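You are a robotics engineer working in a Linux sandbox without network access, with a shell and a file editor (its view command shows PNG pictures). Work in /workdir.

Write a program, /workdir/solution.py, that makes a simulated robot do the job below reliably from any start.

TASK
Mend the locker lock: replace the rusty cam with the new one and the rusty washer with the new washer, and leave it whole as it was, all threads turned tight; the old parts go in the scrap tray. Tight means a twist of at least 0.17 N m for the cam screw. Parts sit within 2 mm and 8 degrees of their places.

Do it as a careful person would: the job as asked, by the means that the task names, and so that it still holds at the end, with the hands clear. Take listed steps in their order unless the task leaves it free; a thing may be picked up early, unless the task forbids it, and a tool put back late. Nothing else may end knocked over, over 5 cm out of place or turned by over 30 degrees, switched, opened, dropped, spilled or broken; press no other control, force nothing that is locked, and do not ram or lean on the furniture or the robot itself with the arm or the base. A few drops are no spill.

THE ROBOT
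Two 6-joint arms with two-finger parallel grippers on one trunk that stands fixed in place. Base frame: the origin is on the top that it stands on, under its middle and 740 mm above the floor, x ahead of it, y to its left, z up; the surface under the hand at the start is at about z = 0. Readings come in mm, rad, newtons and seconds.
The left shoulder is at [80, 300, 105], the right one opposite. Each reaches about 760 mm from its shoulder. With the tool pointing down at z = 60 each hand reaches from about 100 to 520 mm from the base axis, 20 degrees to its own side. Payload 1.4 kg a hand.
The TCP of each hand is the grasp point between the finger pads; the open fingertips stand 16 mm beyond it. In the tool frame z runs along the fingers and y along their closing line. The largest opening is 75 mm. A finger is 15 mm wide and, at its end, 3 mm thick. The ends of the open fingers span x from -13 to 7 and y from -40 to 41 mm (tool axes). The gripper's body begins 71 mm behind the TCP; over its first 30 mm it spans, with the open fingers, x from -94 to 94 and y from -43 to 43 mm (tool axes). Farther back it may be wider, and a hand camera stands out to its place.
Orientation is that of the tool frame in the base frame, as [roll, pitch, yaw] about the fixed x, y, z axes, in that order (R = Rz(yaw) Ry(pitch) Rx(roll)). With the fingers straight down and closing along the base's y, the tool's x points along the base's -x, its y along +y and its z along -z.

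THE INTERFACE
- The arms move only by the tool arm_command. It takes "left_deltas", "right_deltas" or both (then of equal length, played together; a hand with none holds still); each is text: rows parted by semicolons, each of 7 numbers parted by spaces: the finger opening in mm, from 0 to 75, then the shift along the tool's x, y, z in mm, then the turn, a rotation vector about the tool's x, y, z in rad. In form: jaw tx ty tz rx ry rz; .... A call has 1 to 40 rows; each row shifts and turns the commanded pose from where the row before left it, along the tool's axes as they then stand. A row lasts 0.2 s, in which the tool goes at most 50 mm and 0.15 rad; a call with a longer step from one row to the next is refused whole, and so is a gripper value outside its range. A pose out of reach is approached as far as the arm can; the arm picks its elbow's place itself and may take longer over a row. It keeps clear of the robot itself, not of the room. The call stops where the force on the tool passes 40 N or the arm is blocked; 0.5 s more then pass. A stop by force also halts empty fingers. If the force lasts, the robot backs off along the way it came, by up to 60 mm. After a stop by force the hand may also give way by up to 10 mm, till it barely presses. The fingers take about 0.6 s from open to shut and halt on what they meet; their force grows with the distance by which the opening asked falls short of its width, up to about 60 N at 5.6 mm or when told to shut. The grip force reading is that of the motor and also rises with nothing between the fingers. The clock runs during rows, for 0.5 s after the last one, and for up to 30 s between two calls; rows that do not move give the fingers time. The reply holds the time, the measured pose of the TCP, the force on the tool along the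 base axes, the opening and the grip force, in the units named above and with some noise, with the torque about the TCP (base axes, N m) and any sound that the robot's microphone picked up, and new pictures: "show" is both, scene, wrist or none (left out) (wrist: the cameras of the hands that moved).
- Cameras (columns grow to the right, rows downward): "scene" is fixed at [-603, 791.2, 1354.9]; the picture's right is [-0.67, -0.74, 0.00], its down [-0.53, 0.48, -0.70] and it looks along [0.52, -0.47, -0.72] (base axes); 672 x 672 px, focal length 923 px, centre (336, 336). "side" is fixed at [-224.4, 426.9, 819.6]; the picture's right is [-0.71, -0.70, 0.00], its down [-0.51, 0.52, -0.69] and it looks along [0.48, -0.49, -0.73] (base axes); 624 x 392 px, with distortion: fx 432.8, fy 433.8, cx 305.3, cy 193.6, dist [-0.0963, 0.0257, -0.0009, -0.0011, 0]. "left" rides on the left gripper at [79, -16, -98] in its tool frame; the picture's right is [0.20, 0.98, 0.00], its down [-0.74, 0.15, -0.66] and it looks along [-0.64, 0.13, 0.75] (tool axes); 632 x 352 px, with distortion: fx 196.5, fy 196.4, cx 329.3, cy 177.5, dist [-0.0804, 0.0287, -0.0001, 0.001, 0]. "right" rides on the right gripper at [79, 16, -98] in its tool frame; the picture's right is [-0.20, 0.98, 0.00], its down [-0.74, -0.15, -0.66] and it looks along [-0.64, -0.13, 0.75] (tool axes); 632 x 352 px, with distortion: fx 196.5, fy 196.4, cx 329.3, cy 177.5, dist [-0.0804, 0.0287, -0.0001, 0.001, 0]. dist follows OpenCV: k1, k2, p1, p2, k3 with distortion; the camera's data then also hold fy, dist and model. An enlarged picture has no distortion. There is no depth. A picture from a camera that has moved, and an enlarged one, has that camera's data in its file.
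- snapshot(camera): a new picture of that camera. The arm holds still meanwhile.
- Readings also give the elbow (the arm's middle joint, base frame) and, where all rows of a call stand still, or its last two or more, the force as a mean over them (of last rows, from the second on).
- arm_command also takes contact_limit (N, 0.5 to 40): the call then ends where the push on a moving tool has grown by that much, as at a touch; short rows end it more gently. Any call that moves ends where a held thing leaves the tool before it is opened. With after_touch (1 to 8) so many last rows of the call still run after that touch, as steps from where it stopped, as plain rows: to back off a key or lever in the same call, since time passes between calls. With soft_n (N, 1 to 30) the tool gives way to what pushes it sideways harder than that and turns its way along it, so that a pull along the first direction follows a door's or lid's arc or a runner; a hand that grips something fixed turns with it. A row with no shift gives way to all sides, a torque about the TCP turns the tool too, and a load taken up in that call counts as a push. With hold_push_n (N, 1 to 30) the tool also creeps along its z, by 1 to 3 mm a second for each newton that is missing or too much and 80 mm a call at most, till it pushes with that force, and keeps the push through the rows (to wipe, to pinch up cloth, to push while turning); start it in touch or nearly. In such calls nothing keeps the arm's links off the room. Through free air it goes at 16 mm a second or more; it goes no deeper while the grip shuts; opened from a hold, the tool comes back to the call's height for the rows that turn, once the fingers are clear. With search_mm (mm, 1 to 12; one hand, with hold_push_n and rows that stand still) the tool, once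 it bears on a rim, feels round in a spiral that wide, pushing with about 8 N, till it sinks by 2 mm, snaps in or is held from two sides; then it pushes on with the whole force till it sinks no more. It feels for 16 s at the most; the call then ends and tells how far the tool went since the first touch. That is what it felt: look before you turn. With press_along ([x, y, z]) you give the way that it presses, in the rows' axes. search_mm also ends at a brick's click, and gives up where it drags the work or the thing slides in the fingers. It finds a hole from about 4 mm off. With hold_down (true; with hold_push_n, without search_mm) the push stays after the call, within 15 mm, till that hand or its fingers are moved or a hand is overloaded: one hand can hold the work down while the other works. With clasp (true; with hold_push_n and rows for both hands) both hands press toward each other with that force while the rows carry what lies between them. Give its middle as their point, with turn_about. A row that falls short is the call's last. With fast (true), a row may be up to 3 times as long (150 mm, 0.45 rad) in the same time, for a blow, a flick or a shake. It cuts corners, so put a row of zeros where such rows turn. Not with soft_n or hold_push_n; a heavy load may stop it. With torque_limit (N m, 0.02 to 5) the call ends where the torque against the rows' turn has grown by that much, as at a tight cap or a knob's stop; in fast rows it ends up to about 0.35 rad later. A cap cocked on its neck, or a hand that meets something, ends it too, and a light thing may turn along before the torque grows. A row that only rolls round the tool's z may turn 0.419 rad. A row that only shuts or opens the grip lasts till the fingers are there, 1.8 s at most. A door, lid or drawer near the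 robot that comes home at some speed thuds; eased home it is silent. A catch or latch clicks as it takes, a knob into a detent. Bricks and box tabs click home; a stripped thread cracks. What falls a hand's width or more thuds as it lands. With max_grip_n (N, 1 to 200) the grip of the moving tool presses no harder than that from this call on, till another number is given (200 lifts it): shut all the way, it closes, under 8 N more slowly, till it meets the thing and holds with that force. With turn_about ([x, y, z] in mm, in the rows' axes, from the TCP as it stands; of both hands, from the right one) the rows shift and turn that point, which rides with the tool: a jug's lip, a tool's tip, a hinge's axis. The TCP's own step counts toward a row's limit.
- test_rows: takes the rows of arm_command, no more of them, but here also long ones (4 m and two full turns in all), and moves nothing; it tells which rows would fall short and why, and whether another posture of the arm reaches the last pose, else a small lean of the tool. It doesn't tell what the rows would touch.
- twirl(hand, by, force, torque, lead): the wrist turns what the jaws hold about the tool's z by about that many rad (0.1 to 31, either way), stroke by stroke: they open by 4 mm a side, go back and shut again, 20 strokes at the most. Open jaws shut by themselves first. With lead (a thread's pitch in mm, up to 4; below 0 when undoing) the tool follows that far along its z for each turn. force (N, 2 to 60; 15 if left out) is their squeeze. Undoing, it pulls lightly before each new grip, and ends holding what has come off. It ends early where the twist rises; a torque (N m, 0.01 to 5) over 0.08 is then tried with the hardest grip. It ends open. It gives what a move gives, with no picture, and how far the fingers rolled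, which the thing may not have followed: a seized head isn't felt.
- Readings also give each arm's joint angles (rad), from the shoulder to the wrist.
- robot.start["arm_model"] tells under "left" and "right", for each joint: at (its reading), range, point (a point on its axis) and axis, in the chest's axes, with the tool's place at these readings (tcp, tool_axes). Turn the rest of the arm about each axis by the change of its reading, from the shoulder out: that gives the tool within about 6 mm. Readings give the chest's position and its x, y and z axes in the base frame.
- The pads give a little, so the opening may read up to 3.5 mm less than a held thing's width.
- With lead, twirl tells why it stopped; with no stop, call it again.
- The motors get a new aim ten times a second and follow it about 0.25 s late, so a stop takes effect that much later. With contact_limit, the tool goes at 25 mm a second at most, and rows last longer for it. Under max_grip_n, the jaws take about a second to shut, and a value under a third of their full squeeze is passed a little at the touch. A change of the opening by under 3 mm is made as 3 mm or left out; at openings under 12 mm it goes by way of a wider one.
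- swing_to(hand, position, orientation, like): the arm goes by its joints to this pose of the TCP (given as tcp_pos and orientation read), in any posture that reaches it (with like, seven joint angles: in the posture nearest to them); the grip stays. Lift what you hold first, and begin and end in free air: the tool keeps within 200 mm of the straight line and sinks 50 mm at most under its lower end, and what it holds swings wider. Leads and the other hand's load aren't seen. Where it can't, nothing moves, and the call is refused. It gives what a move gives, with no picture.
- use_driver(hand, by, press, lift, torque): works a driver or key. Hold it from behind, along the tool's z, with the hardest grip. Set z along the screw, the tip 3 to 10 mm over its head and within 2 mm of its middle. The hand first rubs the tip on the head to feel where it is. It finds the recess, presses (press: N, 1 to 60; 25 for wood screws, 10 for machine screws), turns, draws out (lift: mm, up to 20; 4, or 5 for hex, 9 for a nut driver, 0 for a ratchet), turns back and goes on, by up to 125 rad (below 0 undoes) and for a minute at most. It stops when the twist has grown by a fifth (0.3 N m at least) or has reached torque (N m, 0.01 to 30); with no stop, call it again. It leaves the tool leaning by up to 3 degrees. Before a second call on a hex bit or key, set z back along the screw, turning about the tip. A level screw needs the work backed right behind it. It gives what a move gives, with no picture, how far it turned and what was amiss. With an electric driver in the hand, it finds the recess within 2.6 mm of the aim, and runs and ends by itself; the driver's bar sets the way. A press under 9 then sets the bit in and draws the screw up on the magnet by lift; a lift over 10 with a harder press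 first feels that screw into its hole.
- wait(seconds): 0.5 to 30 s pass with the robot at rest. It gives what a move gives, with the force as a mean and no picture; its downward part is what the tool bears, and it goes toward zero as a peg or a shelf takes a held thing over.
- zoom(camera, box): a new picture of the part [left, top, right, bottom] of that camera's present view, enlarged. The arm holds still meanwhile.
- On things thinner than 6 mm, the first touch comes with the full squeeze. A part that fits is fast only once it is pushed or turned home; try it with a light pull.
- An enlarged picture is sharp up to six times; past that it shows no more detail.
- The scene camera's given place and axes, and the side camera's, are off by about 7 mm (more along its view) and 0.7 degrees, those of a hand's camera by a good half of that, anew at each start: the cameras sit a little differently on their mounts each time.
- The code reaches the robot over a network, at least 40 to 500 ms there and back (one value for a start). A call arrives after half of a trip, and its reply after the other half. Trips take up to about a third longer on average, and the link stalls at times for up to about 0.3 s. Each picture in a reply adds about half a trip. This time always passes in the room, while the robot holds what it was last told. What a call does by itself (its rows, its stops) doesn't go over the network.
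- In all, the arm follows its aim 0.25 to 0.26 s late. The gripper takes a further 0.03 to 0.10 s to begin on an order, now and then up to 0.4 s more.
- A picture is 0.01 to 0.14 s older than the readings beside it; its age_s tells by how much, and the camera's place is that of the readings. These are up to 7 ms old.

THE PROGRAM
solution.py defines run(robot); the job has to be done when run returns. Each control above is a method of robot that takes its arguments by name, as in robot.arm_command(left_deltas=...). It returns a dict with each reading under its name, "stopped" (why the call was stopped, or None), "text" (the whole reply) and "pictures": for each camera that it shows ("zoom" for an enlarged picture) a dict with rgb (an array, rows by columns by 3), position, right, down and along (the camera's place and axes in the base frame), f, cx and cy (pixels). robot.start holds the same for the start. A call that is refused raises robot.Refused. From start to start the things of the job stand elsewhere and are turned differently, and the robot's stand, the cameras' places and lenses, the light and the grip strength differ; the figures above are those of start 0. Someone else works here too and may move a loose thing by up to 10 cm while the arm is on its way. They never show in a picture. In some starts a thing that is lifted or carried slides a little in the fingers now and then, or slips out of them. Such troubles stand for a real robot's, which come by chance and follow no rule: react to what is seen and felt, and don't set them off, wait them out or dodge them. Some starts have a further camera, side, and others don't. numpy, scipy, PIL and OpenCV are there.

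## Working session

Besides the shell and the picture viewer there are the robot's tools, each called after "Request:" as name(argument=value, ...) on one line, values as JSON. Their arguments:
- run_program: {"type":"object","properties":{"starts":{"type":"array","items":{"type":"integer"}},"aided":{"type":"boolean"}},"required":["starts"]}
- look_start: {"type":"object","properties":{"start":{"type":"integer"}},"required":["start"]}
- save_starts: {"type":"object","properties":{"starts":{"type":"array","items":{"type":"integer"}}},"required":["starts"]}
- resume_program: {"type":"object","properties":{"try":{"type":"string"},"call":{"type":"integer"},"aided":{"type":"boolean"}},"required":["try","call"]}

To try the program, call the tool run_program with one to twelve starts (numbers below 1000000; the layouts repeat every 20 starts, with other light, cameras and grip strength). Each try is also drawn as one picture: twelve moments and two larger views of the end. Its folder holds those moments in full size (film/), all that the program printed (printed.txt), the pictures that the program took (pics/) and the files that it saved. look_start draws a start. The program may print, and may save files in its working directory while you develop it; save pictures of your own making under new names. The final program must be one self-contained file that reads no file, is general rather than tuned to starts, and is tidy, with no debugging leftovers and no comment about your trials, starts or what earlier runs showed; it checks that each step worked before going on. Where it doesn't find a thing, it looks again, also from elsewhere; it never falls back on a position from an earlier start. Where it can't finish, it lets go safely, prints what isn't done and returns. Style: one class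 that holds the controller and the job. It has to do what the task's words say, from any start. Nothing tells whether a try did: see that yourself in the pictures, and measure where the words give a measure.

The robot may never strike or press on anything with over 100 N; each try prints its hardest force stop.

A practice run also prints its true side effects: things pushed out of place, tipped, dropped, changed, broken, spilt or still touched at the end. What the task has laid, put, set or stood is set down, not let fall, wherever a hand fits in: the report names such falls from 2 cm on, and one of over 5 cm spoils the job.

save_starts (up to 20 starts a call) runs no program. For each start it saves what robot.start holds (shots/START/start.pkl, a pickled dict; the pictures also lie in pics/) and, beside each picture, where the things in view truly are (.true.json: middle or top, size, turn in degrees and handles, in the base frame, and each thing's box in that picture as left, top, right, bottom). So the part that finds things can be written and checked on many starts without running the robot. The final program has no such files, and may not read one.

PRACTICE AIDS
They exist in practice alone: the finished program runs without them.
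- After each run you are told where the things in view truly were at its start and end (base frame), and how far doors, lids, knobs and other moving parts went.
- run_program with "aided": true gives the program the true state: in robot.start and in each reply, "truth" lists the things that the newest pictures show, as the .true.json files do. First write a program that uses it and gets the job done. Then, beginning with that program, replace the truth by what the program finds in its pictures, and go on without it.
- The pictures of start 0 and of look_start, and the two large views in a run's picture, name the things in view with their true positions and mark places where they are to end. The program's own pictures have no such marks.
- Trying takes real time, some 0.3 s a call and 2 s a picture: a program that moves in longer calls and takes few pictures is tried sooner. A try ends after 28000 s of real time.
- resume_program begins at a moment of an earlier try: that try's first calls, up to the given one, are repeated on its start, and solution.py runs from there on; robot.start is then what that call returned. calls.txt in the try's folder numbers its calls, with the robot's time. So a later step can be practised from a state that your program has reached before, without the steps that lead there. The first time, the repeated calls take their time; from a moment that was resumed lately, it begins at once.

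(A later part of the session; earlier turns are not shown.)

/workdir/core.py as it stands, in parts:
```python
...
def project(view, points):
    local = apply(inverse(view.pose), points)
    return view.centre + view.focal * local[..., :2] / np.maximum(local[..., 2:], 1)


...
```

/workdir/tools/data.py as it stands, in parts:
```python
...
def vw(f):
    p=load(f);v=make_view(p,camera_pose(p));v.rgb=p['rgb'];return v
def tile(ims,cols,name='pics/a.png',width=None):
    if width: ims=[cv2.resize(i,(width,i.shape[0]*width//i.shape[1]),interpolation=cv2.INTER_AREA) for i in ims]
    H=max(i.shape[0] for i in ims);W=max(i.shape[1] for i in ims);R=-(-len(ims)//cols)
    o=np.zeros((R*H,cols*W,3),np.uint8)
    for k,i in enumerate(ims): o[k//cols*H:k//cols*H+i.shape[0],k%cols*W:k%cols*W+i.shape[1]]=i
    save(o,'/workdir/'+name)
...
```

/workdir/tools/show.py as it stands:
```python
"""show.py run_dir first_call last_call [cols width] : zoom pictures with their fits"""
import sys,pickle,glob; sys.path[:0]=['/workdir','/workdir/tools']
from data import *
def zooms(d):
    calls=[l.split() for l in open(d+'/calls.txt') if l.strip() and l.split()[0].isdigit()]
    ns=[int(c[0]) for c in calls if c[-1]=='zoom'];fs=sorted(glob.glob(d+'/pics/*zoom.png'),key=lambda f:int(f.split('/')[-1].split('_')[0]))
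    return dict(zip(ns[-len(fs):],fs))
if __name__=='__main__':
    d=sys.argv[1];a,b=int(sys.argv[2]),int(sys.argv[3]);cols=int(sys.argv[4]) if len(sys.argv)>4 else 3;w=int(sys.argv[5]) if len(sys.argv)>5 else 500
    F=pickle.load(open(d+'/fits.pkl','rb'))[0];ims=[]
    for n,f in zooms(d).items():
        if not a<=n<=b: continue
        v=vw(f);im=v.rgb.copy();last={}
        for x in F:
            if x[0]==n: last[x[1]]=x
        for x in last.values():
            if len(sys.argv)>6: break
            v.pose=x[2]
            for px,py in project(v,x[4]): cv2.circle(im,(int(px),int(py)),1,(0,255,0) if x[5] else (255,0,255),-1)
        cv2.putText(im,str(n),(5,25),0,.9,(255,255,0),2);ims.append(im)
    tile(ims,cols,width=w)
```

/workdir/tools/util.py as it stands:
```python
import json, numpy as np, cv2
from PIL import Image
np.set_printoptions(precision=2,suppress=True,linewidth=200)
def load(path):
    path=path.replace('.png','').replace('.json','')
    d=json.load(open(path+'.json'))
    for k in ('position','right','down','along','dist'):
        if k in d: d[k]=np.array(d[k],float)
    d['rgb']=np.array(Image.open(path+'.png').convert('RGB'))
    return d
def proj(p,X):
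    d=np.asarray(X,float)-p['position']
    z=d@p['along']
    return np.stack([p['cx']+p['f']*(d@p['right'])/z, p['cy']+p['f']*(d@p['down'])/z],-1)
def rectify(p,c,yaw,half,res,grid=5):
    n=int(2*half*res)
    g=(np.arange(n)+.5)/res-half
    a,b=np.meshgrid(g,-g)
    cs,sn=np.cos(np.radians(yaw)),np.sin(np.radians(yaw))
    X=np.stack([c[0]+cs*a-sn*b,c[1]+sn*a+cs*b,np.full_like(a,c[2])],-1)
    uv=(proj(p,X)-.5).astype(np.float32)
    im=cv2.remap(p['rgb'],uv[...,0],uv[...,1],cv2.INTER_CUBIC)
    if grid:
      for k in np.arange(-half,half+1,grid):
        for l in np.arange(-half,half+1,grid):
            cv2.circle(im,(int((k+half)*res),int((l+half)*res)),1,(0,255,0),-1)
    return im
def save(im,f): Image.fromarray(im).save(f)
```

View /workdir/start0/pics/000_scene.png

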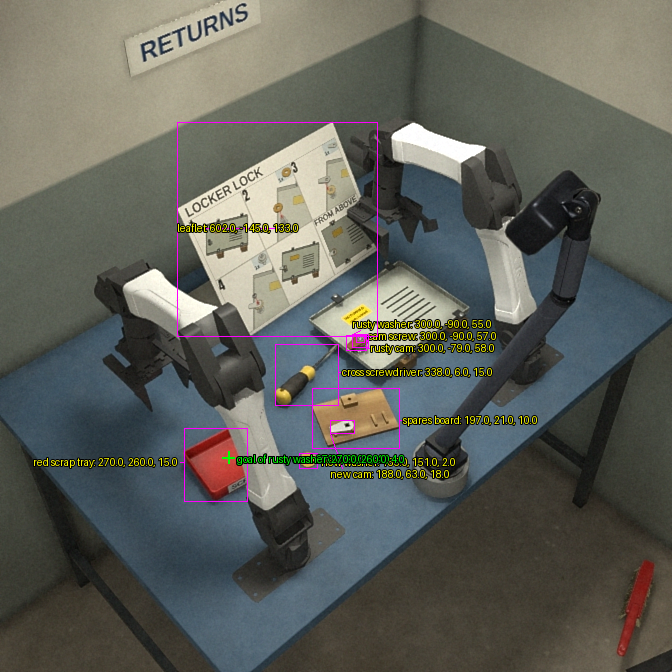

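```bash
cd /workdir; cat runs/047_start27/solution.py; head -c 2500 runs/047_start27/printed.txt; echo; head -c 2500 runs/047_start27/log.txt; echo ------; head -c 2500 runs/047_start33/printed.txt; head -c 2500 runs/047_start33/log.txt
```

```text
import sys; sys.path.insert(0,'/workdir/tools')
from dev import *
import re
def body(J):
    T={t['name']:t for t in J.robot.start['truth']};w=T['new washer'];c=np.array(w['centre'])+(0,0,1.5);out=[]
    part=shift(*c)@(spin(y=-17) if w['tilt']>5 else np.eye(4))
    for h in J.hands:
        if np.linalg.norm(c[:2]-h.points[0,:2])>480: continue
        h.jaw=40
        for lean in (-20,-10,0,10,20,30,40):
            o=''
            for hd in range(-180,180,15):
                g=part@shift(z=-2.5)@reaching(hd,lean);q,ok=J.posture(h,g)
                if not ok: continue
                probe=Record(command=h.command,jaw=40);up=J.overhead(h,g)
                way=[*np.linspace(h.aim,up,6)[1:],q]
                R=J.robot.test_rows(**{h.name+'_deltas':';'.join(J.row(probe,J.forward(h,x)[0]) for x in way)});t=R['text'];out.append((h.name,lean,hd,t))
                m=re.findall(r'short by ([\d.]+)',t);o+=f' {hd}:'+('ok' if 'every row' in t else m[-1][:-2] if m else '?')
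            print(h.name[0],lean,o)
    pickle.dump(out,open('rows.pkl','wb'))
    if w['tilt']<5:
        h=J.right;J.travel(h,shift(*c)@shift(z=60)@reaching(80));log(J.robot.last['text'])
        J.play(h,J.line(h,shift(*c)@shift(z=20)@reaching(25)));log(J.robot.last['text']);log(J.miss(h.pose,h.command))
        J.play(h,[h.aim]);log(J.robot.last['text']);log(J.miss(h.pose,h.command))
        J.play(h,J.line(h,shift(*c)@shift(100,0,60)@reaching(25)));log(J.robot.last['text']);log(J.miss(h.pose,h.command))
def run(robot): go(robot,body)
l -20  -180:58 -165:61 -150:54 -135:39 -120:24 -105:8 -90:91 -75:77 -60:64 -45:40 -30:61 -15:25 0:ok 15:ok 30:ok 150:51 165:54
l -10  -180:43 -165:49 -150:28 -135:26 -120:21 -105:6 -90:93 -75:85 -60:63 -45:48 -30:108 -15:108 0:ok 15:ok 30:ok 150:36 165:37
l 0  -180:27 -165:39 -150:26 -135:5 -120:78 -105:64 -90:63 -75:49 -60:25 -45:80 -30:23 -15:27 0:ok 15:ok 150:23 165:21
l 10  -180:9 -165:25 -150:25 -135:5 -120:77 -105:64 -90:71 -75:68 -60:31 -45:28 -30:38 -15:44 0:ok 15:ok 150:10 165:4
l 20  -180:81 -165:3 -150:16 -135:5 -120:76 -105:63 -90:73 -75:89 -60:57 -45:24 -30:48 -15:60 0:23 165:66
l 30  -180:18 -165:57 -150:99 -135:3 -120:75 -105:63 -90:71 -75:103 -60:93 -45:66 -30:47 -15:74 0:67 165:83
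l 40  -180:ok -165:3 -150:31 -135:76 -120:74 -105:62 -90:70 -75:99 -60:6 -45:10 -30:23 -15:86 165:ok
r -20  -180:49 -165:49 -150:52 -30:ok -15:22 0:42 15:42 30:15 45:45 60:58 75:68 90:96 105:14 120:30 135:40 150:31 165:56
r -10  -180:35 -165:35 -150:40 -30:6 -15:78 0:4 15:108 30:ok 45:36 60:58 75:66 90:91 105:9 120:18 135:26 150:45 165:41
r 0  -180:20 -165:21 -150:32 -15:6 0:24 15:20 30:12 45:39 60:61 75:73 90:72 105:98 120:10 135:25 150:37 165:25
r 10  -180:4 -165:14 -150:23 -15:20 0:42 15:36 30:24 45:54 60:75 75:72 90:71 105:97 120:10 135:24 150:22 165:7
r 20  -180:63 -165:108 0:56 15:50 30:51 45:77 60:86 75:70 90:71 105:95 120:9 135:15 150:89 165:76
r 30  -180:5 -165:86 0:15 15:63 30:107 45:106 60:84 75:66 90:70 105:94 120:105 135:72 150:19 165:6
r 40  -180:ok 15:77 30:24 45:13 60:84 75:61 90:67 105:77 120:24 135:ok 150:ok 165:ok

------
r -20  -180:35 -135:35 -120:40 -105:51 -90:49 -75:46 -60:43 -45:37 -30:31 -15:22 0:13 15:ok 30:14 45:16 60:23 75:30 90:35 105:37 120:39 135:40 150:40 165:31
r -10  -120:37 -105:41 -90:44 -75:45 -60:41 -45:36 -30:30 -15:22 0:12 15:98 30:15 45:15 60:23 75:30 90:35 105:36 120:38 135:36 150:33 165:30
r 0  -105:39 -90:42 -75:43 -60:70 -45:60 -30:ok -15:ok 0:7 15:57 30:75 45:68 60:55 75:ok 90:54 105:60 120:39 135:37 150:35
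r 10  -90:41 -75:40 -60:76 -45:73 -30:44 -15:ok 0:31 15:78 30:91 45:84 60:63 75:51 90:67 105:37 120:40 135:39
r 20  -75:35 -60:32 -45:79 -30:65 -15:ok 0:46 15:95 30:108 45:99 60:65 75:68 90:75 105:34 120:38
r 30  -60:21 -45:14 -30:78 -15:54 0:66 15:111 30:12 45:113 60:68 75:79 90:18 105:26
r 40  -45:8 -30:115 -15:83 0:84 15:9 30:26 45:14 60:86 75:112 90:4
time_s: 19.4
left_tcp_pos: [399.5, 291.9, 116.8]
left_orientation: [-3.122, 0.002, -3.133]
left_wrist_force: [0.4, -0.2, 0.4]
left_ft_torque: [-0.02, -0.01, -0.01]
left_gripper_width: 74.9
left_grasp_force: 0.1
left_joint angles: [0.012, 0.435, 0.0, 1.325, 1.379, 1.552, 0.021]
left_elbow: [191.0, 298.1, 343.9]
right_tcp_pos: [165.6, -254.2, 80.6]
right_orientation: [3.112, -0.016, -1.763]
right_wrist_force: [1.6, 1.6, 1.3]
right_ft_torque: [0.01, 0.05, -0.05]
right_gripper_width: 39.9
right_grasp_force: 0.1
right_joint angles: [0.649, -0.469, 0.0, 2.361, 1.281, 1.56, -0.73]
right_elbow: [-19.1, -360.0, 340.1]
right joints allow a turn about the tool's z of: [0.349, -1.047]
chest position: [-0.1, -0.1, 105.1]
chest axes: [[1.0, 0.0, 0.0], [0.0, 1.0, 0.0], [0.0, 0.0, 1.0]]
time_s: 20.6
left_tcp_pos: [399.5, 291.9, 116.8]
left_orientation: [-3.122, 0.002, -3.133]
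left_wrist_force: [0.2, 0.3, -0.3]
left_ft_torque: [0.04, -0.01, 0.0]
left_gripper_width: 74.9
left_grasp_force: 0.0
left_joint angles: [0.012, 0.435, 0.0, 1.325, 1.379, 1.552, 0.021]
left_elbow: [191.0, 298.1, 343.9]
right_tcp_pos: [171.2, -252.7, 69.6]
right_orientation: [3.135, 0.009, -2.03]
right_wrist_force: [-0.4, 0.3, 1.2]
right_ft_torque: [-0.04, 0.02, 0.03]
right_gripper_width: 39.9
right_grasp_force: 0.0
right_joint angles: [0.574, -0.447, 0.0, 2.389, 1.196, 1.56, -0.536]
right_elbow: [-18.9, -351.0, 343.0]
right hand out of reach, approached as far as the arm can: row 3 (row 3: the arm would meet the robot's body; short by 4.0 mm and 0.087 rad)
right joints allow a turn about the tool's z of: [0.0, -1.222]
chest position: [-0.1, -0.1, 105.1]
chest axes: [[1.0, 0.0, 0.0], [0.0, 1.0, 0.0], [0.0, 0.0, 1.0]]
[  0.06  -1.67 -30.09  -0.01   0.    -0.68]
time_s: 21.4
left_tcp_pos: [399.5, 291.9, 116.8]
left_orientation: [-3.122, 0.002, -3.133]
left_wrist_force: [-0.2, 1.1, -0.4]
left_mean force: [0.21, -0.13, -0.15]
left_ft_torque: [0.0, 0.03, -0.01]
left_gripper_width: 74.9
left_grasp_force: 0.0
left_joint angles: [0.012, 0.435, 0.0, 1.325, 1.379, 1.552, 0.021]
left_elbow: [191.0, 298.1, 343.9]
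right_tcp_pos: [171.0, -252.4, 69.5]
right_orientation: [3.136, 0.009, -2.04]
right_wrist_force: [0.0, -0.4, 1.0]
right_mean force: [-0.04, 0.09, 1.66]
right_ft_torque: [0.0, 0.03, 0.04]
right_gripper_width: 39.9
right_grasp_force: 0.1
right_joint angles: [0.574, -0.447, 0.0, 2.389, 1.194, 1.56, -0.527]
right_elbow: [-18.9, -351.0, 343.0]
right joints allow a turn about the tool's z of: [0.0, -1.222]
ches
```

```bash
cd /workdir; awk '$1>=225 && $1<=300' runs/046_start27/log.txt | cut -c1-150
```

```text
225   fit TRAY OK 0.74 0.57 [316.53 313.46  30.  ] yaw -59.9 [-0. -0.]
225 find ['left', 'tray'] ->  w 42.2 8.9 t 503.0
225 in_tray ['rusty washer'] -> True w 42.2 8.9 t 503.0
225 MARK scrap_rusty_washer 503.0
225   plan left new washer (15, False) None
225   plan left new washer (15,) None
225   plan right new washer (15,) cost 99.7 h105 l30 open 46
227   fit BOARD OK 0.93 0.55 [162.14  35.32   6.93] yaw 82.5 [-0.4 -0.3]
229   fit LOOSE_SCREW OK 0.74 0.33 [192.81  27.17  46.53] yaw 50.9 [-0.1  0.3]
229   fit BLOCK OK 0.86 0.68 [193.96  30.62  22.18] yaw 82.5 [-0.7 -0.2]
231   fit LOOSE_SCREW OK 0.75 0.33 [193.24  27.48  38.93] yaw 50.9 [-0.5  0.5]
231   fit BLOCK OK 0.87 0.57 [194.68  30.49  21.77] yaw 82.4 [-0.6 -0.2]
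232   trim True 1 [ 1.3  3.1 -4.2] -> [ 0.44 -0.43 -0.3 ] [0.6 0.1 0.1]
233   fit BLOCK OK 0.86 0.58 [194.82  30.39  21.67] yaw 82.4 [-0.7 -0.1]
233   tip [0.4 0.2 3.2]
234   trim False 1 [-0.1 -0.5 -1.9] -> [ 1.02 -0.89 -1.99] [ 0.5  0.  -0. ]
235   fit BLOCK OK 0.86 0.58 [194.28  30.75  21.69] yaw 82.5 [-0.7 -0.1]
235   tip [0.4 0.1 2.8]
236   trim False 1 [-0.2 -0.5 -0.7] -> [ 0.97 -0.34 -0.96] [ 0.6 -0.  -0. ]
237   fit BLOCK OK 0.86 0.57 [193.78  30.62  21.72] yaw 82.6 [-0.7 -0.1]
237   tip [0.3 0.1 2.9]
238   trim False 1 [-0.1 -0.4 -0.8] -> [-0.22 -0.46 -0.93] [ 0.5  0.  -0. ]
239   fit BLOCK OK 0.85 0.57 [194.37  30.65  21.69] yaw 82.5 [-0.7 -0.1]
239   tip [0.3 0.1 2.9]
240   trim False 1 [-0.1 -0.4 -0.8] -> [ 0.36 -0.44 -0.87] [ 0.5  0.  -0. ]
241   fit BLOCK OK 0.87 0.57 [194.37  30.68  21.69] yaw 82.5 [-0.7 -0.1]
241   tip [0.3 0.1 2.8]
242   trim False 1 [-0.1 -0.3 -0.7] -> [ 0.57 -0.51 -0.86] [ 0.5  0.  -0. ]
243   fit BLOCK OK 0.84 0.57 [194.24  30.73  21.68] yaw 82.5 [-0.7 -0.1]
243   tip [0.2 0.  2.8]
244   trim False 1 [-0.1 -0.3 -0.6] -> [ 0.43 -0.25 -0.87] [ 0.6 -0.  -0. ]
245   fit BLOCK OK 0.85 0.57 [194.19  30.64  21.77] yaw 82.5 [-0.7 -0.1]
245   tip [0.2 0.  2.6]
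245   trim True 0 [-0.1 -0.3 -0.5] -> [-0.14 -0.31 -0.52] [ 0.6 -0.1  0. ]
246   fit BLOCK OK 0.87 0.57 [194.22  30.64  21.73] yaw 82.5 [-0.7 -0.1]
246   tip [0.2 0.  2.7]
246   trim True 0 [-0.1 -0.3 -0.6] -> [-0.11 -0.3  -0.55] [ 0.5 -0.1  0. ]
247   fit BLOCK OK 0.87 0.57 [194.22  30.64  21.73] yaw 82.5 [-0.7 -0.1]
247   tip [0.2 0.  2.7]
247   trim True 0 [-0.1 -0.3 -0.6] -> [-0.12 -0.3  -0.55] [ 0.5 -0.1  0. ]
248   fit BLOCK OK 0.87 0.57 [194.22  30.65  21.72] yaw 82.5 [-0.7 -0.1]
248   tip [0.2 0.  2.7]
248   trim True 0 [-0.1 -0.3 -0.6] -> [-0.12 -0.29 -0.56] [ 0.5 -0.1  0. ]
249   fit BLOCK OK 0.87 0.57 [194.18  30.63  21.79] yaw 82.5 [-0.7 -0.1]
249   tip [0.2 0.  2.6]
249   trim True 0 [-0.1 -0.3 -0.5] -> [-0.14 -0.31 -0.49] [ 0.5 -0.   0. ]
250   fit BLOCK OK 0.87 0.57 [194.19  30.64  21.76] yaw 82.5 [-0.7 -0.1]
250   tip [0.2 0.  2.6]
250   trim True 0 [-0.1 -0.3 -0.5] -> [-0.14 -0.3  -0.53] [ 0.5 -0.1  0. ]
251   fit BLOCK OK 0.86 0.57 [194.21  30.65  21.72] yaw 82.5 [-0.7 -0.1]
251   tip [0.2 0.  2.7]
252   trim False 1 [ 0.3 -0.6 -1.5] -> [ 0.09 -0.03 -1.53] [ 0.6  0.1 -0.1]
253   fit BLOCK OK 0.86 0.57 [194.2   30.25  21.7 ] yaw 82.5 [-0.6 -0. ]
253   tip [ 0.4 -0.6  2.6]
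254   trim False 1 [-0.2 -0.4 -1.3] -> [-0.2  -0.5  -1.55] [0.6 0.1 0.1]
255   fit BLOCK OK 0.86 0.57 [195.1   30.34  21.6 ] yaw 82.4 [-0.7 -0.1]
255   tip [ 0.4 -0.5  2.6]
256   trim False 1 [-0.2 -0.4 -0.5] -> [ 1.17 -0.54 -0.75] [0.7 0.1 0.3]
257   fit BLOCK OK 0.85 0.57 [194.13  30.27  21.66] yaw 82.5 [-0.7 -0.1]
257   tip [ 0.4 -0.4  2.5]
258   trim False 1 [-0.1 -0.5 -0.4] -> [ 0.3  -0.68 -0.69] [0.6 0.  0.2]
259   fit BLOCK OK 0.86 0.57 [194.02  30.47  21.62] yaw 82.5 [-0.7 -0.1]
259   tip [ 0.4 -0.4  2.5]
260   trim False 1 [-0.1 -0.5 -0.4] -> [ 0.38 -0.79 -0.63] [0.7 0.  0.2]
261   fit BLOCK OK 0.86 0.57 [194.07  30.6   21.48] yaw 82.5 [-0.7 -0.1]
261   tip [ 0.3 -0.4  2.5]
262   trim False 1 [-0.1 -0.4 -0.4] -> [ 0.75 -0.45 -0.76] [0.7 0.  0.2]
263   fit BLOCK OK 0.85 0.57 [193.62  30.5   21.69] yaw 82.5 [-0.7 -0.1]
263   tip [ 0.3 -0.4  2.3]
264   trim False 1 [-0.1 -0.4 -0.2] -> [ 0.6  -0.76 -0.66] [0.7 0.1 0.1]
265   fit BLOCK OK 0.86 0.57 [193.15  30.79  21.78] yaw 82.6 [-0.7 -0. ]
265   tip [ 0.3 -0.4  2.4]
266   trim False 1 [-0.1 -0.4 -0.2] -> [ 0.14 -0.25 -0.67] [0.7 0.  0.1]
267   fit BLOCK OK 0.85 0.57 [193.2   30.54  21.88] yaw 82.6 [-0.7 -0. ]
267   tip [ 0.4 -0.4  2.3]
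268   trim False 1 [-0.1 -0.5 -0.2] -> [-0.13 -0.6  -0.58] [0.6 0.  0.1]
269   fit BLOCK OK 0.86 0.57 [193.44  30.56  21.7 ] yaw 82.6 [-0.7 -0. ]
269   tip [ 0.4 -0.3  2.6]
270   trim False 1 [-0.1 -0.5 -0.4] -> [ 0.01 -0.58 -0.76] [ 0.6  0.1 -0. ]
271   fit BLOCK OK 0.86 0.57 [193.63  30.36  21.72] yaw 82.6 [-0.7 -0.1]
271   tip [ 0.3 -0.4  2.5]
272   trim False 1 [-0.2 -0.4 -0.4] -> [ 0.1  -0.7  -0.73] [ 0.7  0.  -0. ]
273   fit BLOCK OK 0.86 0.57 [193.59  30.37  21.83] yaw 82.6 [-0.7 -0.1]
273   tip [ 0.3 -0.5  2.4]
274   trim False 1 [-0.2 -0.4 -0.2] -> [-0.03 -0.48 -0.42] [ 0.7 -0.   0.2]
275   fit BLOCK OK 0.86 0.57 [193.76  30.3   21.79] yaw 82.5 [-0.7 -0.1]
275   tip [ 0.3 -0.4  2.3]
276   trim False 1 [-0.9  0.2 -1.1] -> [-0.37 -0.55 -1.17] [ 0.6 -0.2  0.8]
277   fit BLOCK OK 0.86 0.55 [194.48  30.63  21.49] yaw 82.4 [-0.7 -0.1]
277   tip [0.  0.7 2.4]
278   trim False 1 [ 0.1 -0.2 -1.2] -> [ 0.45  0.01 -0.26] [ 0.8 -0.1  0.5]
279   fit BLOCK OK 0.85 0.48 [194.14  30.88  21.72] yaw 82.5 [-0.6 -0.1]
279   tip [-0.2  0.4  1.1]
280   trim False 1 [-0.   0.1 -1.5] -> [-0.07 -0.78 -1.26] [ 0.6 -0.1  0.7]
281   fit BLOCK OK 0.86 0.54 [194.    30.25  21.86] yaw 82.5 [-0.6 -0.1]
281   tip [0.8 0.9 1. ]
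282   trim False 1 [-0.3 -1.  -1.5] -> [-0.5  -1.21 -1.22] [ 0.6 -0.1  0.6]
283   fit BLOCK OK 0.85 0.54 [194.35  30.34  21.77] yaw 82.5 [-0.7 -0.1]
283   tip [0.7 0.7 1. ]
284   trim False 1 [-0.3 -0.8 -1.5] -> [ 0.15 -0.56 -0.78] [ 0.8 -0.2  0.6]
285   fit BLOCK OK 0.85 0.50 [193.95  30.18  21.74] yaw 82.5 [-0.6 -0.1]
285   tip [ 0.6  0.6 -0.1]
286   fit BLOCK OK 0.84 0.50 [194.    30.2   21.57] yaw 82.5 [-0.6 -0.1]
286   tip [0.5 0.6 0.1]
287   trim True 1 [ 0.5 -0.4  1.1] -> [ 0.01 -0.19  0.42] [ 0.7 -0.1 -0.1]
288   fit BLOCK OK 0.85 0.52 [194.32  30.31  21.74] yaw 82.4 [-0.7 -0.1]
288   tip [ 0.5 -0.1  0.2]
289   trim False 1 [ 0.   0.  -1.5] -> [ 0.63 -0.59 -0.83] [ 0.7 -0.1 -0.2]
290   fit BLOCK OK 0.86 0.44 [193.91  30.77  21.93] yaw 82.4 [-0.6 -0.1]
290   tip [ 0.5 -0.1 -0.8]
291   trim False 1 [ 0.   0.1 -1.5] -> [ 0.15 -0.66 -1.37] [ 0.6 -0.1  0.1]
292   fit BLOCK OK 0.85 0.50 [194.14  30.48  21.86] yaw 82.5 [-0.6 -0.1]
292   tip [ 0.9  0.2 -0.6]
293   trim False 1 [ 0.  -0.4 -1.5] -> [ 0.39 -0.63 -1.33] [ 0.7 -0.2 -0.3]
294   fit BLOCK OK 0.85 0.50 [193.96  30.63  21.7 ] yaw 82.6 [-0.6 -0.1]
294   tip [ 0.9  0.  -0.7]
295   trim True 1 [-0.1 -0.3 -1.5] -> [ 0.13 -0.33 -0.49] [ 0.9 -0.2 -0.3]
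296   fit BLOCK OK 0.84 0.45 [194.15  30.58  21.81] yaw 82.5 [-0.6 -0.1]
296   tip [ 0.6 -0.1 -2.1]
297   trim False 1 [-0.1 -0.1 -1.5] -> [0.55 0.11 0.29] [ 1.2 -0.3 -0.2]
298   fit BLOCK OK 0.86 0.45 [193.97  30.57  22.07] yaw 82.5 [-0.6 -0.1]
298   tip [ 0.3 -0.3 -4. ]
298 lower_screw ['.', '.', np.float64(50.89)] -> True w 42.2 8.9 t 600.0
```

```bash
cd /workdir; python3 - <<'E'
import pickle,re,collections
c=collections.Counter()
for d in ('047_start27','047_start33'):
    R=pickle.load(open(f'runs/{d}/rows.pkl','rb'))
    for h,l,hd,t in R:
        c[re.sub(r'[-\d.]+','#',t)[:330]]+=1
for k,v in c.most_common(14): print(v,k)
E
grep -h "STOP" runs/04[26]_*/log.txt | sed 's/^[0-9]* //' | sed 's/[0-9.]\+/#/g' | sort | uniq -c | sort -rn | head -20
```

```text
60 right hand would fall short: row # (row #: the arm would meet the robot's body; short by # mm and # rad; no clear posture reaches the last pose from here; it does with the tool turned by [#, #, #] rad about the base axes)
56 right hand would fall short: row #, # (row #: the arm would meet the robot's body; short by # mm and # rad; no clear posture reaches the last pose from here; it does with the tool turned by [#, #, #] rad about the base axes)
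42 right hand would fall short: row #, # (row #: the arm would meet the robot's body; short by # mm and # rad; no clear posture reaches the last pose from here)
34 right hand would fall short: row # (row #: the arm would meet the robot's body; short by # mm and # rad; no clear posture reaches the last pose from here)
33 left hand would fall short: row #, # (row #: the arm would meet the robot's body; short by # mm and # rad; no clear posture reaches the last pose from here)
25 left hand would fall short: row # (row #: the arm would meet the robot's body; short by # mm and # rad; no clear posture reaches the last pose from here)
24 left hand would fall short: row # (row #: the arm would meet the robot's body; short by # mm and # rad; no clear posture reaches the last pose from here; it does with the tool turned by [#, #, #] rad about the base axes)
24 every row is in reach
13 left hand would fall short: row #, # (row #: the arm would meet the robot's body; short by # mm and # rad; no clear posture reaches the last pose from here; it does with the tool turned by [#, #, #] rad about the base axes)
11 right hand would fall short: row #, # (row #: the arm would meet the robot's body; short by # mm and # rad; another posture of the arm reaches the last pose)
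3 right hand would fall short: row # (row #: the arm would meet the robot's body; short by # mm and # rad; another posture of the arm reaches the last pose)
      3 STOP stopped in row # (right hand): the torque grew by the amount asked; the commanded pose is now the measured on
      2 STOP stopped in row # (right hand): the arm was blocked (arm near the robot's body); the commanded pose is now the 
      1 STOP stopped in row # (right hand): the torque grew by the amount asked; the commanded pose is now the measured one
      1 STOP stopped in row # (right hand): the force on the tool passed its limit at # N (the readings are from after th
      1 STOP stopped in row # (right hand): the force on the tool changed by as much as was asked; the commanded pose now l
      1 STOP stopped in row # (right hand): the arm was blocked (hand on the other arm); the commanded pose is now the meas
      1 STOP stopped in row # (left hand): the force on the tool passed its limit at # N (the readings are from after the
```

```bash
cd /workdir; awk '$1>=228 && $1<=262' runs/046_start33/log.txt | cut -c1-150; python3 tools/show.py runs/046_start33 230 256 3 420; for s in BOARD TRAY STACK WASHER CAM; do echo $s; grep -h " fit $s " runs/04[26]_*/log.txt | awk '{print $4, int($5*10)/10}' | sort | uniq -c | tr '\n' ';'; echo; done
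```

```text
235   trim False 12 [  5.6   5.5 -37. ] -> [ 38.98 -13.45 -67.31] [ 45.9 -15.8  -2. ]
236   fit WASHER NO 0.94 0.45 [ 163.63 -260.65    7.96] yaw 65.1 [4.4 0.7]
236 pick ['right', 'new washer'] -> False w 60.0 39.5 t 422.8
238   fit WASHER NO 0.95 0.46 [ 163.28 -261.01    8.39] yaw 154.7 [4.8 0.3]
238   fit WASHER NO 0.46 0.17 [ 171.01 -230.17   -3.86] yaw 89.7 [-14.4   9.8]
245   fit WASHER OK 0.92 0.70 [ 167.9  -259.84    9.9 ] yaw 64.7 [4.3 0.8]
245 survey ['.', 'right'] ->  w 60.0 39.1 t 430.3
245 find ['right', 'new washer'] ->  w 60.0 39.1 t 430.3
245   plan left new washer (15, False) None
245   plan left new washer (15,) None
246   plan right new washer (15,) cost 28.5 h60 l10 open 39
247   plan right new washer (15,) cost 28.5 h60 l10 open 39
248 STOP stopped in row 8 (right hand): the arm was blocked (arm near the robot's body); the commanded pose is now the 
250   fit WASHER NO 0.86 0.62 [ 166.2  -261.73    8.33] yaw 64.8 [4.6 0.8]
250   fit WASHER NO 0.87 0.61 [ 166.2  -261.77    8.1 ] yaw 64.9 [4.3 1.3]
250 pick ['right', 'new washer'] -> False w 60.0 60.4 t 445.9
252   fit WASHER NO 0.94 0.55 [ 165.56 -262.13    7.7 ] yaw 65.1 [4.8 0.6]
252   fit WASHER NO 0.94 0.54 [ 165.56 -262.14    7.67] yaw 65.1 [4.3 0.3]
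BOARD
      7 NO 0.3;      1 NO 0.4;      1 NO 0.9;      1 OK 0.5;      4 OK 0.6;      7 OK 0.7;     20 OK 0.8;     11 OK 0.9;
TRAY
      1 NO 0.4;      1 NO 0.5;      2 NO 0.6;      1 OK 0.5;      6 OK 0.6;     16 OK 0.7;     11 OK 0.8;      1 OK 0.9;
STACK
      1 OK 0.6;     14 OK 0.7;    112 OK 0.8;     75 OK 0.9;
WASHER
     13 NO 0.2;     51 NO 0.3;     12 NO 0.4;      2 NO 0.5;      2 NO 0.6;      3 NO 0.7;      5 NO 0.8;      8 NO 0.9;      5 OK 0.5;      6 OK 0.6;     15 OK 0.7;     54 OK 0.8;     19 OK 0.9;
CAM
      3 NO 0.2;      9 NO 0.3;      3 NO 0.4;      2 NO 0.5;      1 NO 0.6;      5 OK 0.6;      5 OK 0.7;     38 OK 0.8;     27 OK 0.9;
```

View /workdir/pics/a.png

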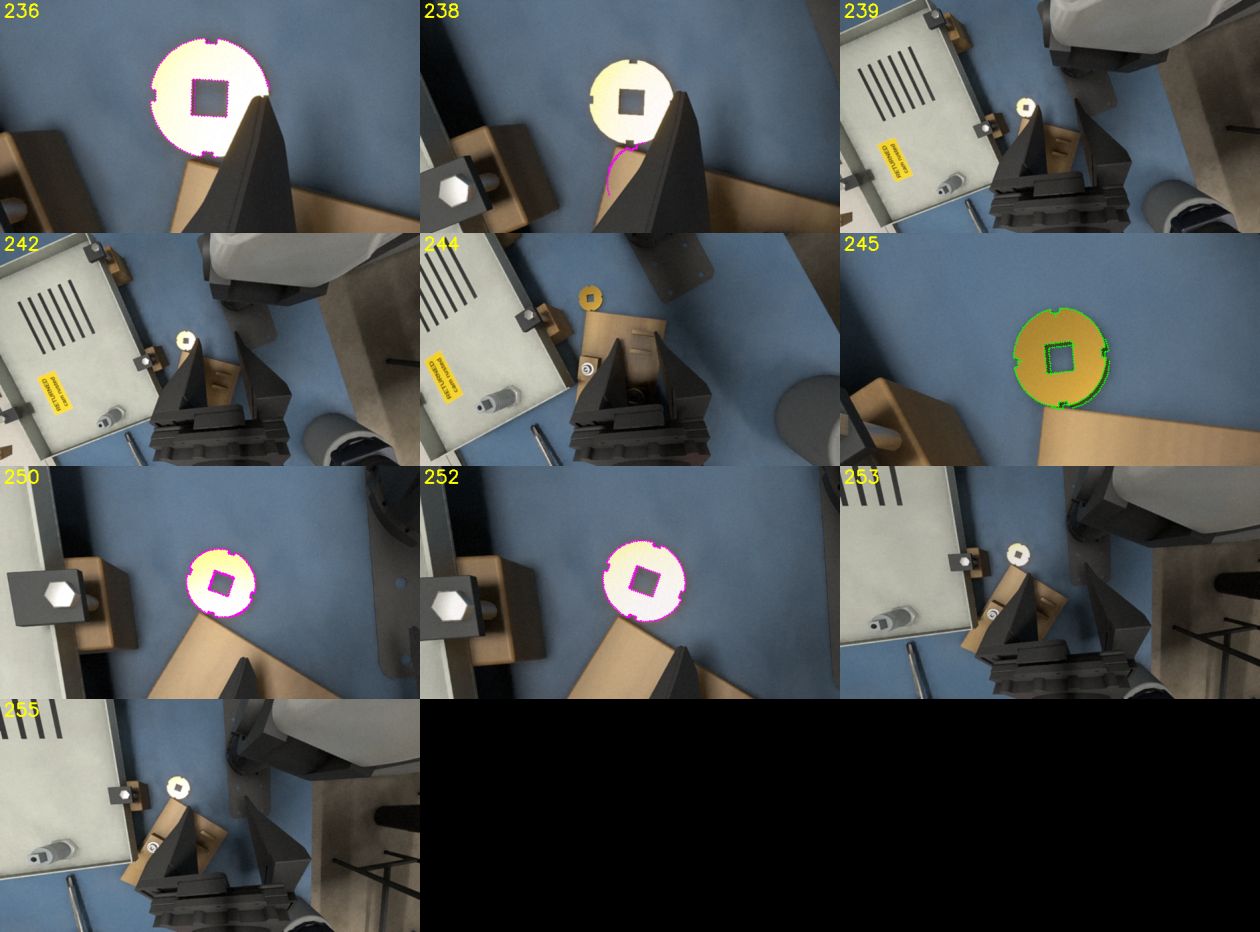

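```bash
cd /workdir; grep -H " fit .* NO 0.[6-9]" runs/04[26]_*/log.txt | grep -v start33 | cut -c1-130; grep -H " fit BOARD OK 0.[56]" runs/04[26]_*/log.txt | cut -c1-130;  grep -H " fit \(WASHER\|CAM\) OK 0.[56]" runs/04[26]_*/log.txt | cut -c1-130; cat /tmp/plan.py
```

```text
runs/042_start13/log.txt:259   fit CAM NO 0.65 0.56 [ 364.18 -114.46   28.58] yaw -125.7 [ -6.2 -15.6]
runs/042_start17/log.txt:227   fit WASHER NO 0.75 0.58 [295.17 -46.37  87.9 ] yaw 97.4 [-1.5  2.1]
runs/042_start17/log.txt:283   fit WASHER NO 0.68 0.63 [296.67 -48.33  59.14] yaw 2.3 [-3.6  2.4]
runs/042_start8/log.txt:253   fit WASHER NO 0.74 0.56 [ 248.61 -138.08   57.65] yaw -4.1 [ 1.8 -0.8]
runs/046_start20/log.txt:187   fit TRAY NO 0.68 0.22 [283.23 257.4   30.  ] yaw 174.1 [0. 0.]
runs/046_start20/log.txt:190   fit TRAY NO 0.63 0.23 [270.94 270.52  30.  ] yaw -95.0 [ 0. -0.]
runs/046_start20/log.txt:343   fit BLOCK NO 0.91 0.10 [217.35 -50.12  17.31] yaw 61.0 [3.8 3.1]
runs/046_start20/log.txt:345   fit BLOCK NO 0.90 0.10 [219.36 -46.85  16.99] yaw 60.9 [3.8 3.1]
runs/046_start20/log.txt:347   fit BLOCK NO 0.89 0.10 [218.76 -48.54  18.63] yaw 60.6 [3.8 3.1]
runs/046_start20/log.txt:349   fit BLOCK NO 0.89 0.10 [220.05 -47.18  16.96] yaw 60.5 [3.8 3.1]
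runs/046_start20/log.txt:351   fit BLOCK NO 0.82 0.11 [219.95 -47.2   16.94] yaw 60.4 [3.8 3.1]
runs/046_start20/log.txt:353   fit BLOCK NO 0.80 0.11 [220.39 -46.37  17.24] yaw 60.1 [3.8 3.1]
runs/046_start20/log.txt:355   fit BLOCK NO 0.73 0.12 [219.96 -47.55  18.55] yaw 60.0 [3.8 3.1]
runs/046_start26/log.txt:261   fit BARE_LOCK NO 0.79 0.18 [ 301.46 -188.45   60.21] yaw 3.0 [ 0.  -0.7]
runs/046_start26/log.txt:286   fit WASHER NO 0.71 0.58 [ 301.28 -188.91   57.01] yaw 7.7 [ 0.7 -0.4]
runs/042_start13/log.txt:306   fit BOARD OK 0.61 0.51 [ 174.06 -160.08    8.66] yaw 53.1 [ 1.9 -1. ]
runs/046_start20/log.txt:212   fit BOARD OK 0.58 0.56 [205.21  27.73  -3.23] yaw -114.6 [ 1.2 -2.5]
runs/046_start20/log.txt:233   fit BOARD OK 0.64 0.68 [192.04 -37.92   8.11] yaw 63.2 [1.2 2.2]
runs/046_start26/log.txt:210   fit BOARD OK 0.62 0.57 [173.3  -86.62  10.75] yaw 123.6 [ 1.5 -1.9]
runs/046_start33/log.txt:300   fit BOARD OK 0.68 0.41 [ 227.14 -155.21    6.81] yaw 31.6 [ 1.3 -0.1]
runs/042_start0/log.txt:164   fit CAM OK 0.68 0.72 [305.02 -77.61  60.85] yaw 89.9 [ 1.1 -1. ]
runs/042_start0/log.txt:166   fit CAM OK 0.67 0.72 [304.35 -78.24  60.02] yaw 89.8 [ 2.  -1.5]
runs/042_start0/log.txt:170   fit CAM OK 0.66 0.60 [302.5  -74.78  59.27] yaw 89.9 [1.  3.8]
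runs/042_start0/log.txt:172   fit CAM OK 0.67 0.60 [302.58 -76.48  59.95] yaw 89.6 [-2.7  3.4]
runs/042_start13/log.txt:274   fit WASHER OK 0.56 0.69 [ 295.74 -190.52   57.02] yaw 90.2 [-1.1 -0.1]
runs/042_start13/log.txt:293   fit WASHER OK 0.59 0.54 [ 295.09 -191.13   75.94] yaw 79.6 [ 4.7 -0.5]
runs/042_start17/log.txt:152   fit CAM OK 0.68 0.60 [296.62 -47.2   62.82] yaw 92.5 [-2.5  1.6]
runs/042_start17/log.txt:180   fit WASHER OK 0.60 0.66 [295.84 -46.08  61.19] yaw 92.2 [-2.8  6. ]
runs/042_start17/log.txt:195   fit WASHER OK 0.62 0.66 [296.58 -46.57  60.13] yaw 95.6 [-2.4  5.8]
runs/042_start17/log.txt:199   fit WASHER OK 0.58 0.66 [295.47 -46.15  61.07] yaw 92.2 [-2.7  6.1]
runs/042_start17/log.txt:212   fit WASHER OK 0.57 0.68 [295.25 -45.62  61.42] yaw 92.2 [-2.7  5.7]
runs/042_start17/log.txt:283   fit WASHER OK 0.68 0.63 [296.67 -48.33  59.14] yaw 2.3 [-3.6  2.4]
runs/042_start8/log.txt:209   fit WASHER OK 0.66 0.72 [ 253.85 -135.92   59.34] yaw 88.0 [-0.4 -0.8]
runs/042_start8/log.txt:212   fit WASHER OK 0.65 0.71 [ 253.84 -135.75   59.23] yaw 88.1 [-0.4 -0.8]
runs/046_start26/log.txt:16   fit WASHER OK 0.58 0.67 [ 195.83 -157.9    11.69] yaw 64.1 [  7.8 -17.7]
runs/046_start26/log.txt:218   fit WASHER OK 0.62 0.69 [ 200.71 -152.98   10.72] yaw 66.5 [ 12.1 -20.1]
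import sys,json,pickle,time; sys.path[:0]=['/workdir','/workdir/tools']
from core import *
for s in range(20):
    L={}
    for c in ('scene','side','left','right'):
        try:
            for t in json.load(open(f'/workdir/shots/{s}/pics/000_{c}.true.json'))['things']: L[t['name']]=t
        except FileNotFoundError: pass
    J=LockRepair(Record(start=pickle.load(open(f'/workdir/shots/{s}/start.pkl','rb'))))
    P=lambda n,dy,z:shift(*L[n]['centre'][:2],z)@spin(z=L[n]['yaw']+dy)
    lock=shift(*(L['cam screw']['centre'][:2] if 'cam screw' in L else (300,-90)),60)@spin(z=90)
    J.places={'lock':lock,'rusty cam':lock,'rusty washer':lock@shift(z=-3),'tray':P('red scrap tray',0,30),'board':P('spares board',180,8),'new cam':P('new cam',180,19)@shift(-10.5),'new washer':P('new washer',0,L['new washer']['centre'][2]+1.5)}
    o=f'{s:2d}';t=time.time()
    for n in ('rusty cam','rusty washer','new washer','new cam'):
        o+=' | '
        for h in J.hands:
            p=J.plan_grip(h,n,15)
            o+=h.name[0]+(' --------- ' if p is None else f"{p.cost:3.0f} h{wrap(yaw_of(p.grip)+180)%360:3.0f} l{tilt_of(p.grip):2.0f} {'n' if p.opening-p.width<9 else ' '}")
    o+=' drop'
    for h in J.hands:
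        p=J.plan_drop(h,15);o+=' -' if p is None else f' {p.cost:.0f}/{tilt_of(p.pose):.0f}'
    print(o,f'{time.time()-t:.0f}s')
```

```bash
cd /workdir; grep "BOARD" runs/046_start20/log.txt | head -8; awk '$1>=183 && $1<=214' runs/046_start20/log.txt | cut -c1-140; python3 - <<'E'
import sys; sys.path[:0]=['/workdir','/workdir/tools']
from data import *; from show import zooms
ims=[]
for run,n in (('046_start20',212),('046_start20',233),('046_start26',210),('042_start13',306),('046_start20',187),('046_start20',190)):
    d='/workdir/runs/'+run;F=[x for x in pickle.load(open(d+'/fits.pkl','rb'))[0] if x[0]==n][-1]
    v=vw(zooms(d)[n]);v.pose=F[2];im=v.rgb.copy()
    for px,py in project(v,F[4]): cv2.circle(im,(int(px),int(py)),2,(0,255,0),-1)
    ims.append(im)
tile(ims,3,width=420)
E
```

```text
7   fit BOARD OK 0.84 0.79 [188.7   32.74   4.14] yaw 64.8 [ 2.6 -1.5]
203   fit BOARD NO 0.39 0.56 [209.63  45.9   -8.76] yaw 65.0 [-0.3  3.2]
205   fit BOARD NO 0.38 0.56 [209.49  47.44  -7.58] yaw 64.7 [0.6 2.5]
207   fit BOARD NO 0.39 0.56 [266.74  52.97   5.55] yaw 10.8 [-3.3 -1.3]
210   fit BOARD OK 0.91 0.70 [191.01  24.11   6.07] yaw 65.2 [ 2.8 -0.4]
212   fit BOARD OK 0.58 0.56 [205.21  27.73  -3.23] yaw -114.6 [ 1.2 -2.5]
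223   fit BOARD NO 0.35 0.39 [220.28 -20.37  10.96] yaw 82.9 [-7.   0.4]
225   fit BOARD NO 0.30 0.41 [218.86 -10.77  -1.12] yaw 85.0 [-7.1  1.5]
187   fit TRAY NO 0.68 0.22 [283.23 257.4   30.  ] yaw 174.1 [0. 0.]
190   fit TRAY NO 0.63 0.23 [270.94 270.52  30.  ] yaw -95.0 [ 0. -0.]
203   fit BOARD NO 0.39 0.56 [209.63  45.9   -8.76] yaw 65.0 [-0.3  3.2]
205   fit BOARD NO 0.38 0.56 [209.49  47.44  -7.58] yaw 64.7 [0.6 2.5]
207   fit BOARD NO 0.39 0.56 [266.74  52.97   5.55] yaw 10.8 [-3.3 -1.3]
210   fit BOARD OK 0.91 0.70 [191.01  24.11   6.07] yaw 65.2 [ 2.8 -0.4]
210 survey ['.', 'left'] ->  w 22.3 9.0 t 456.3
210 find ['left', 'board'] ->  w 22.3 9.0 t 456.3
212   fit BOARD OK 0.58 0.56 [205.21  27.73  -3.23] yaw -114.6 [ 1.2 -2.5]
```

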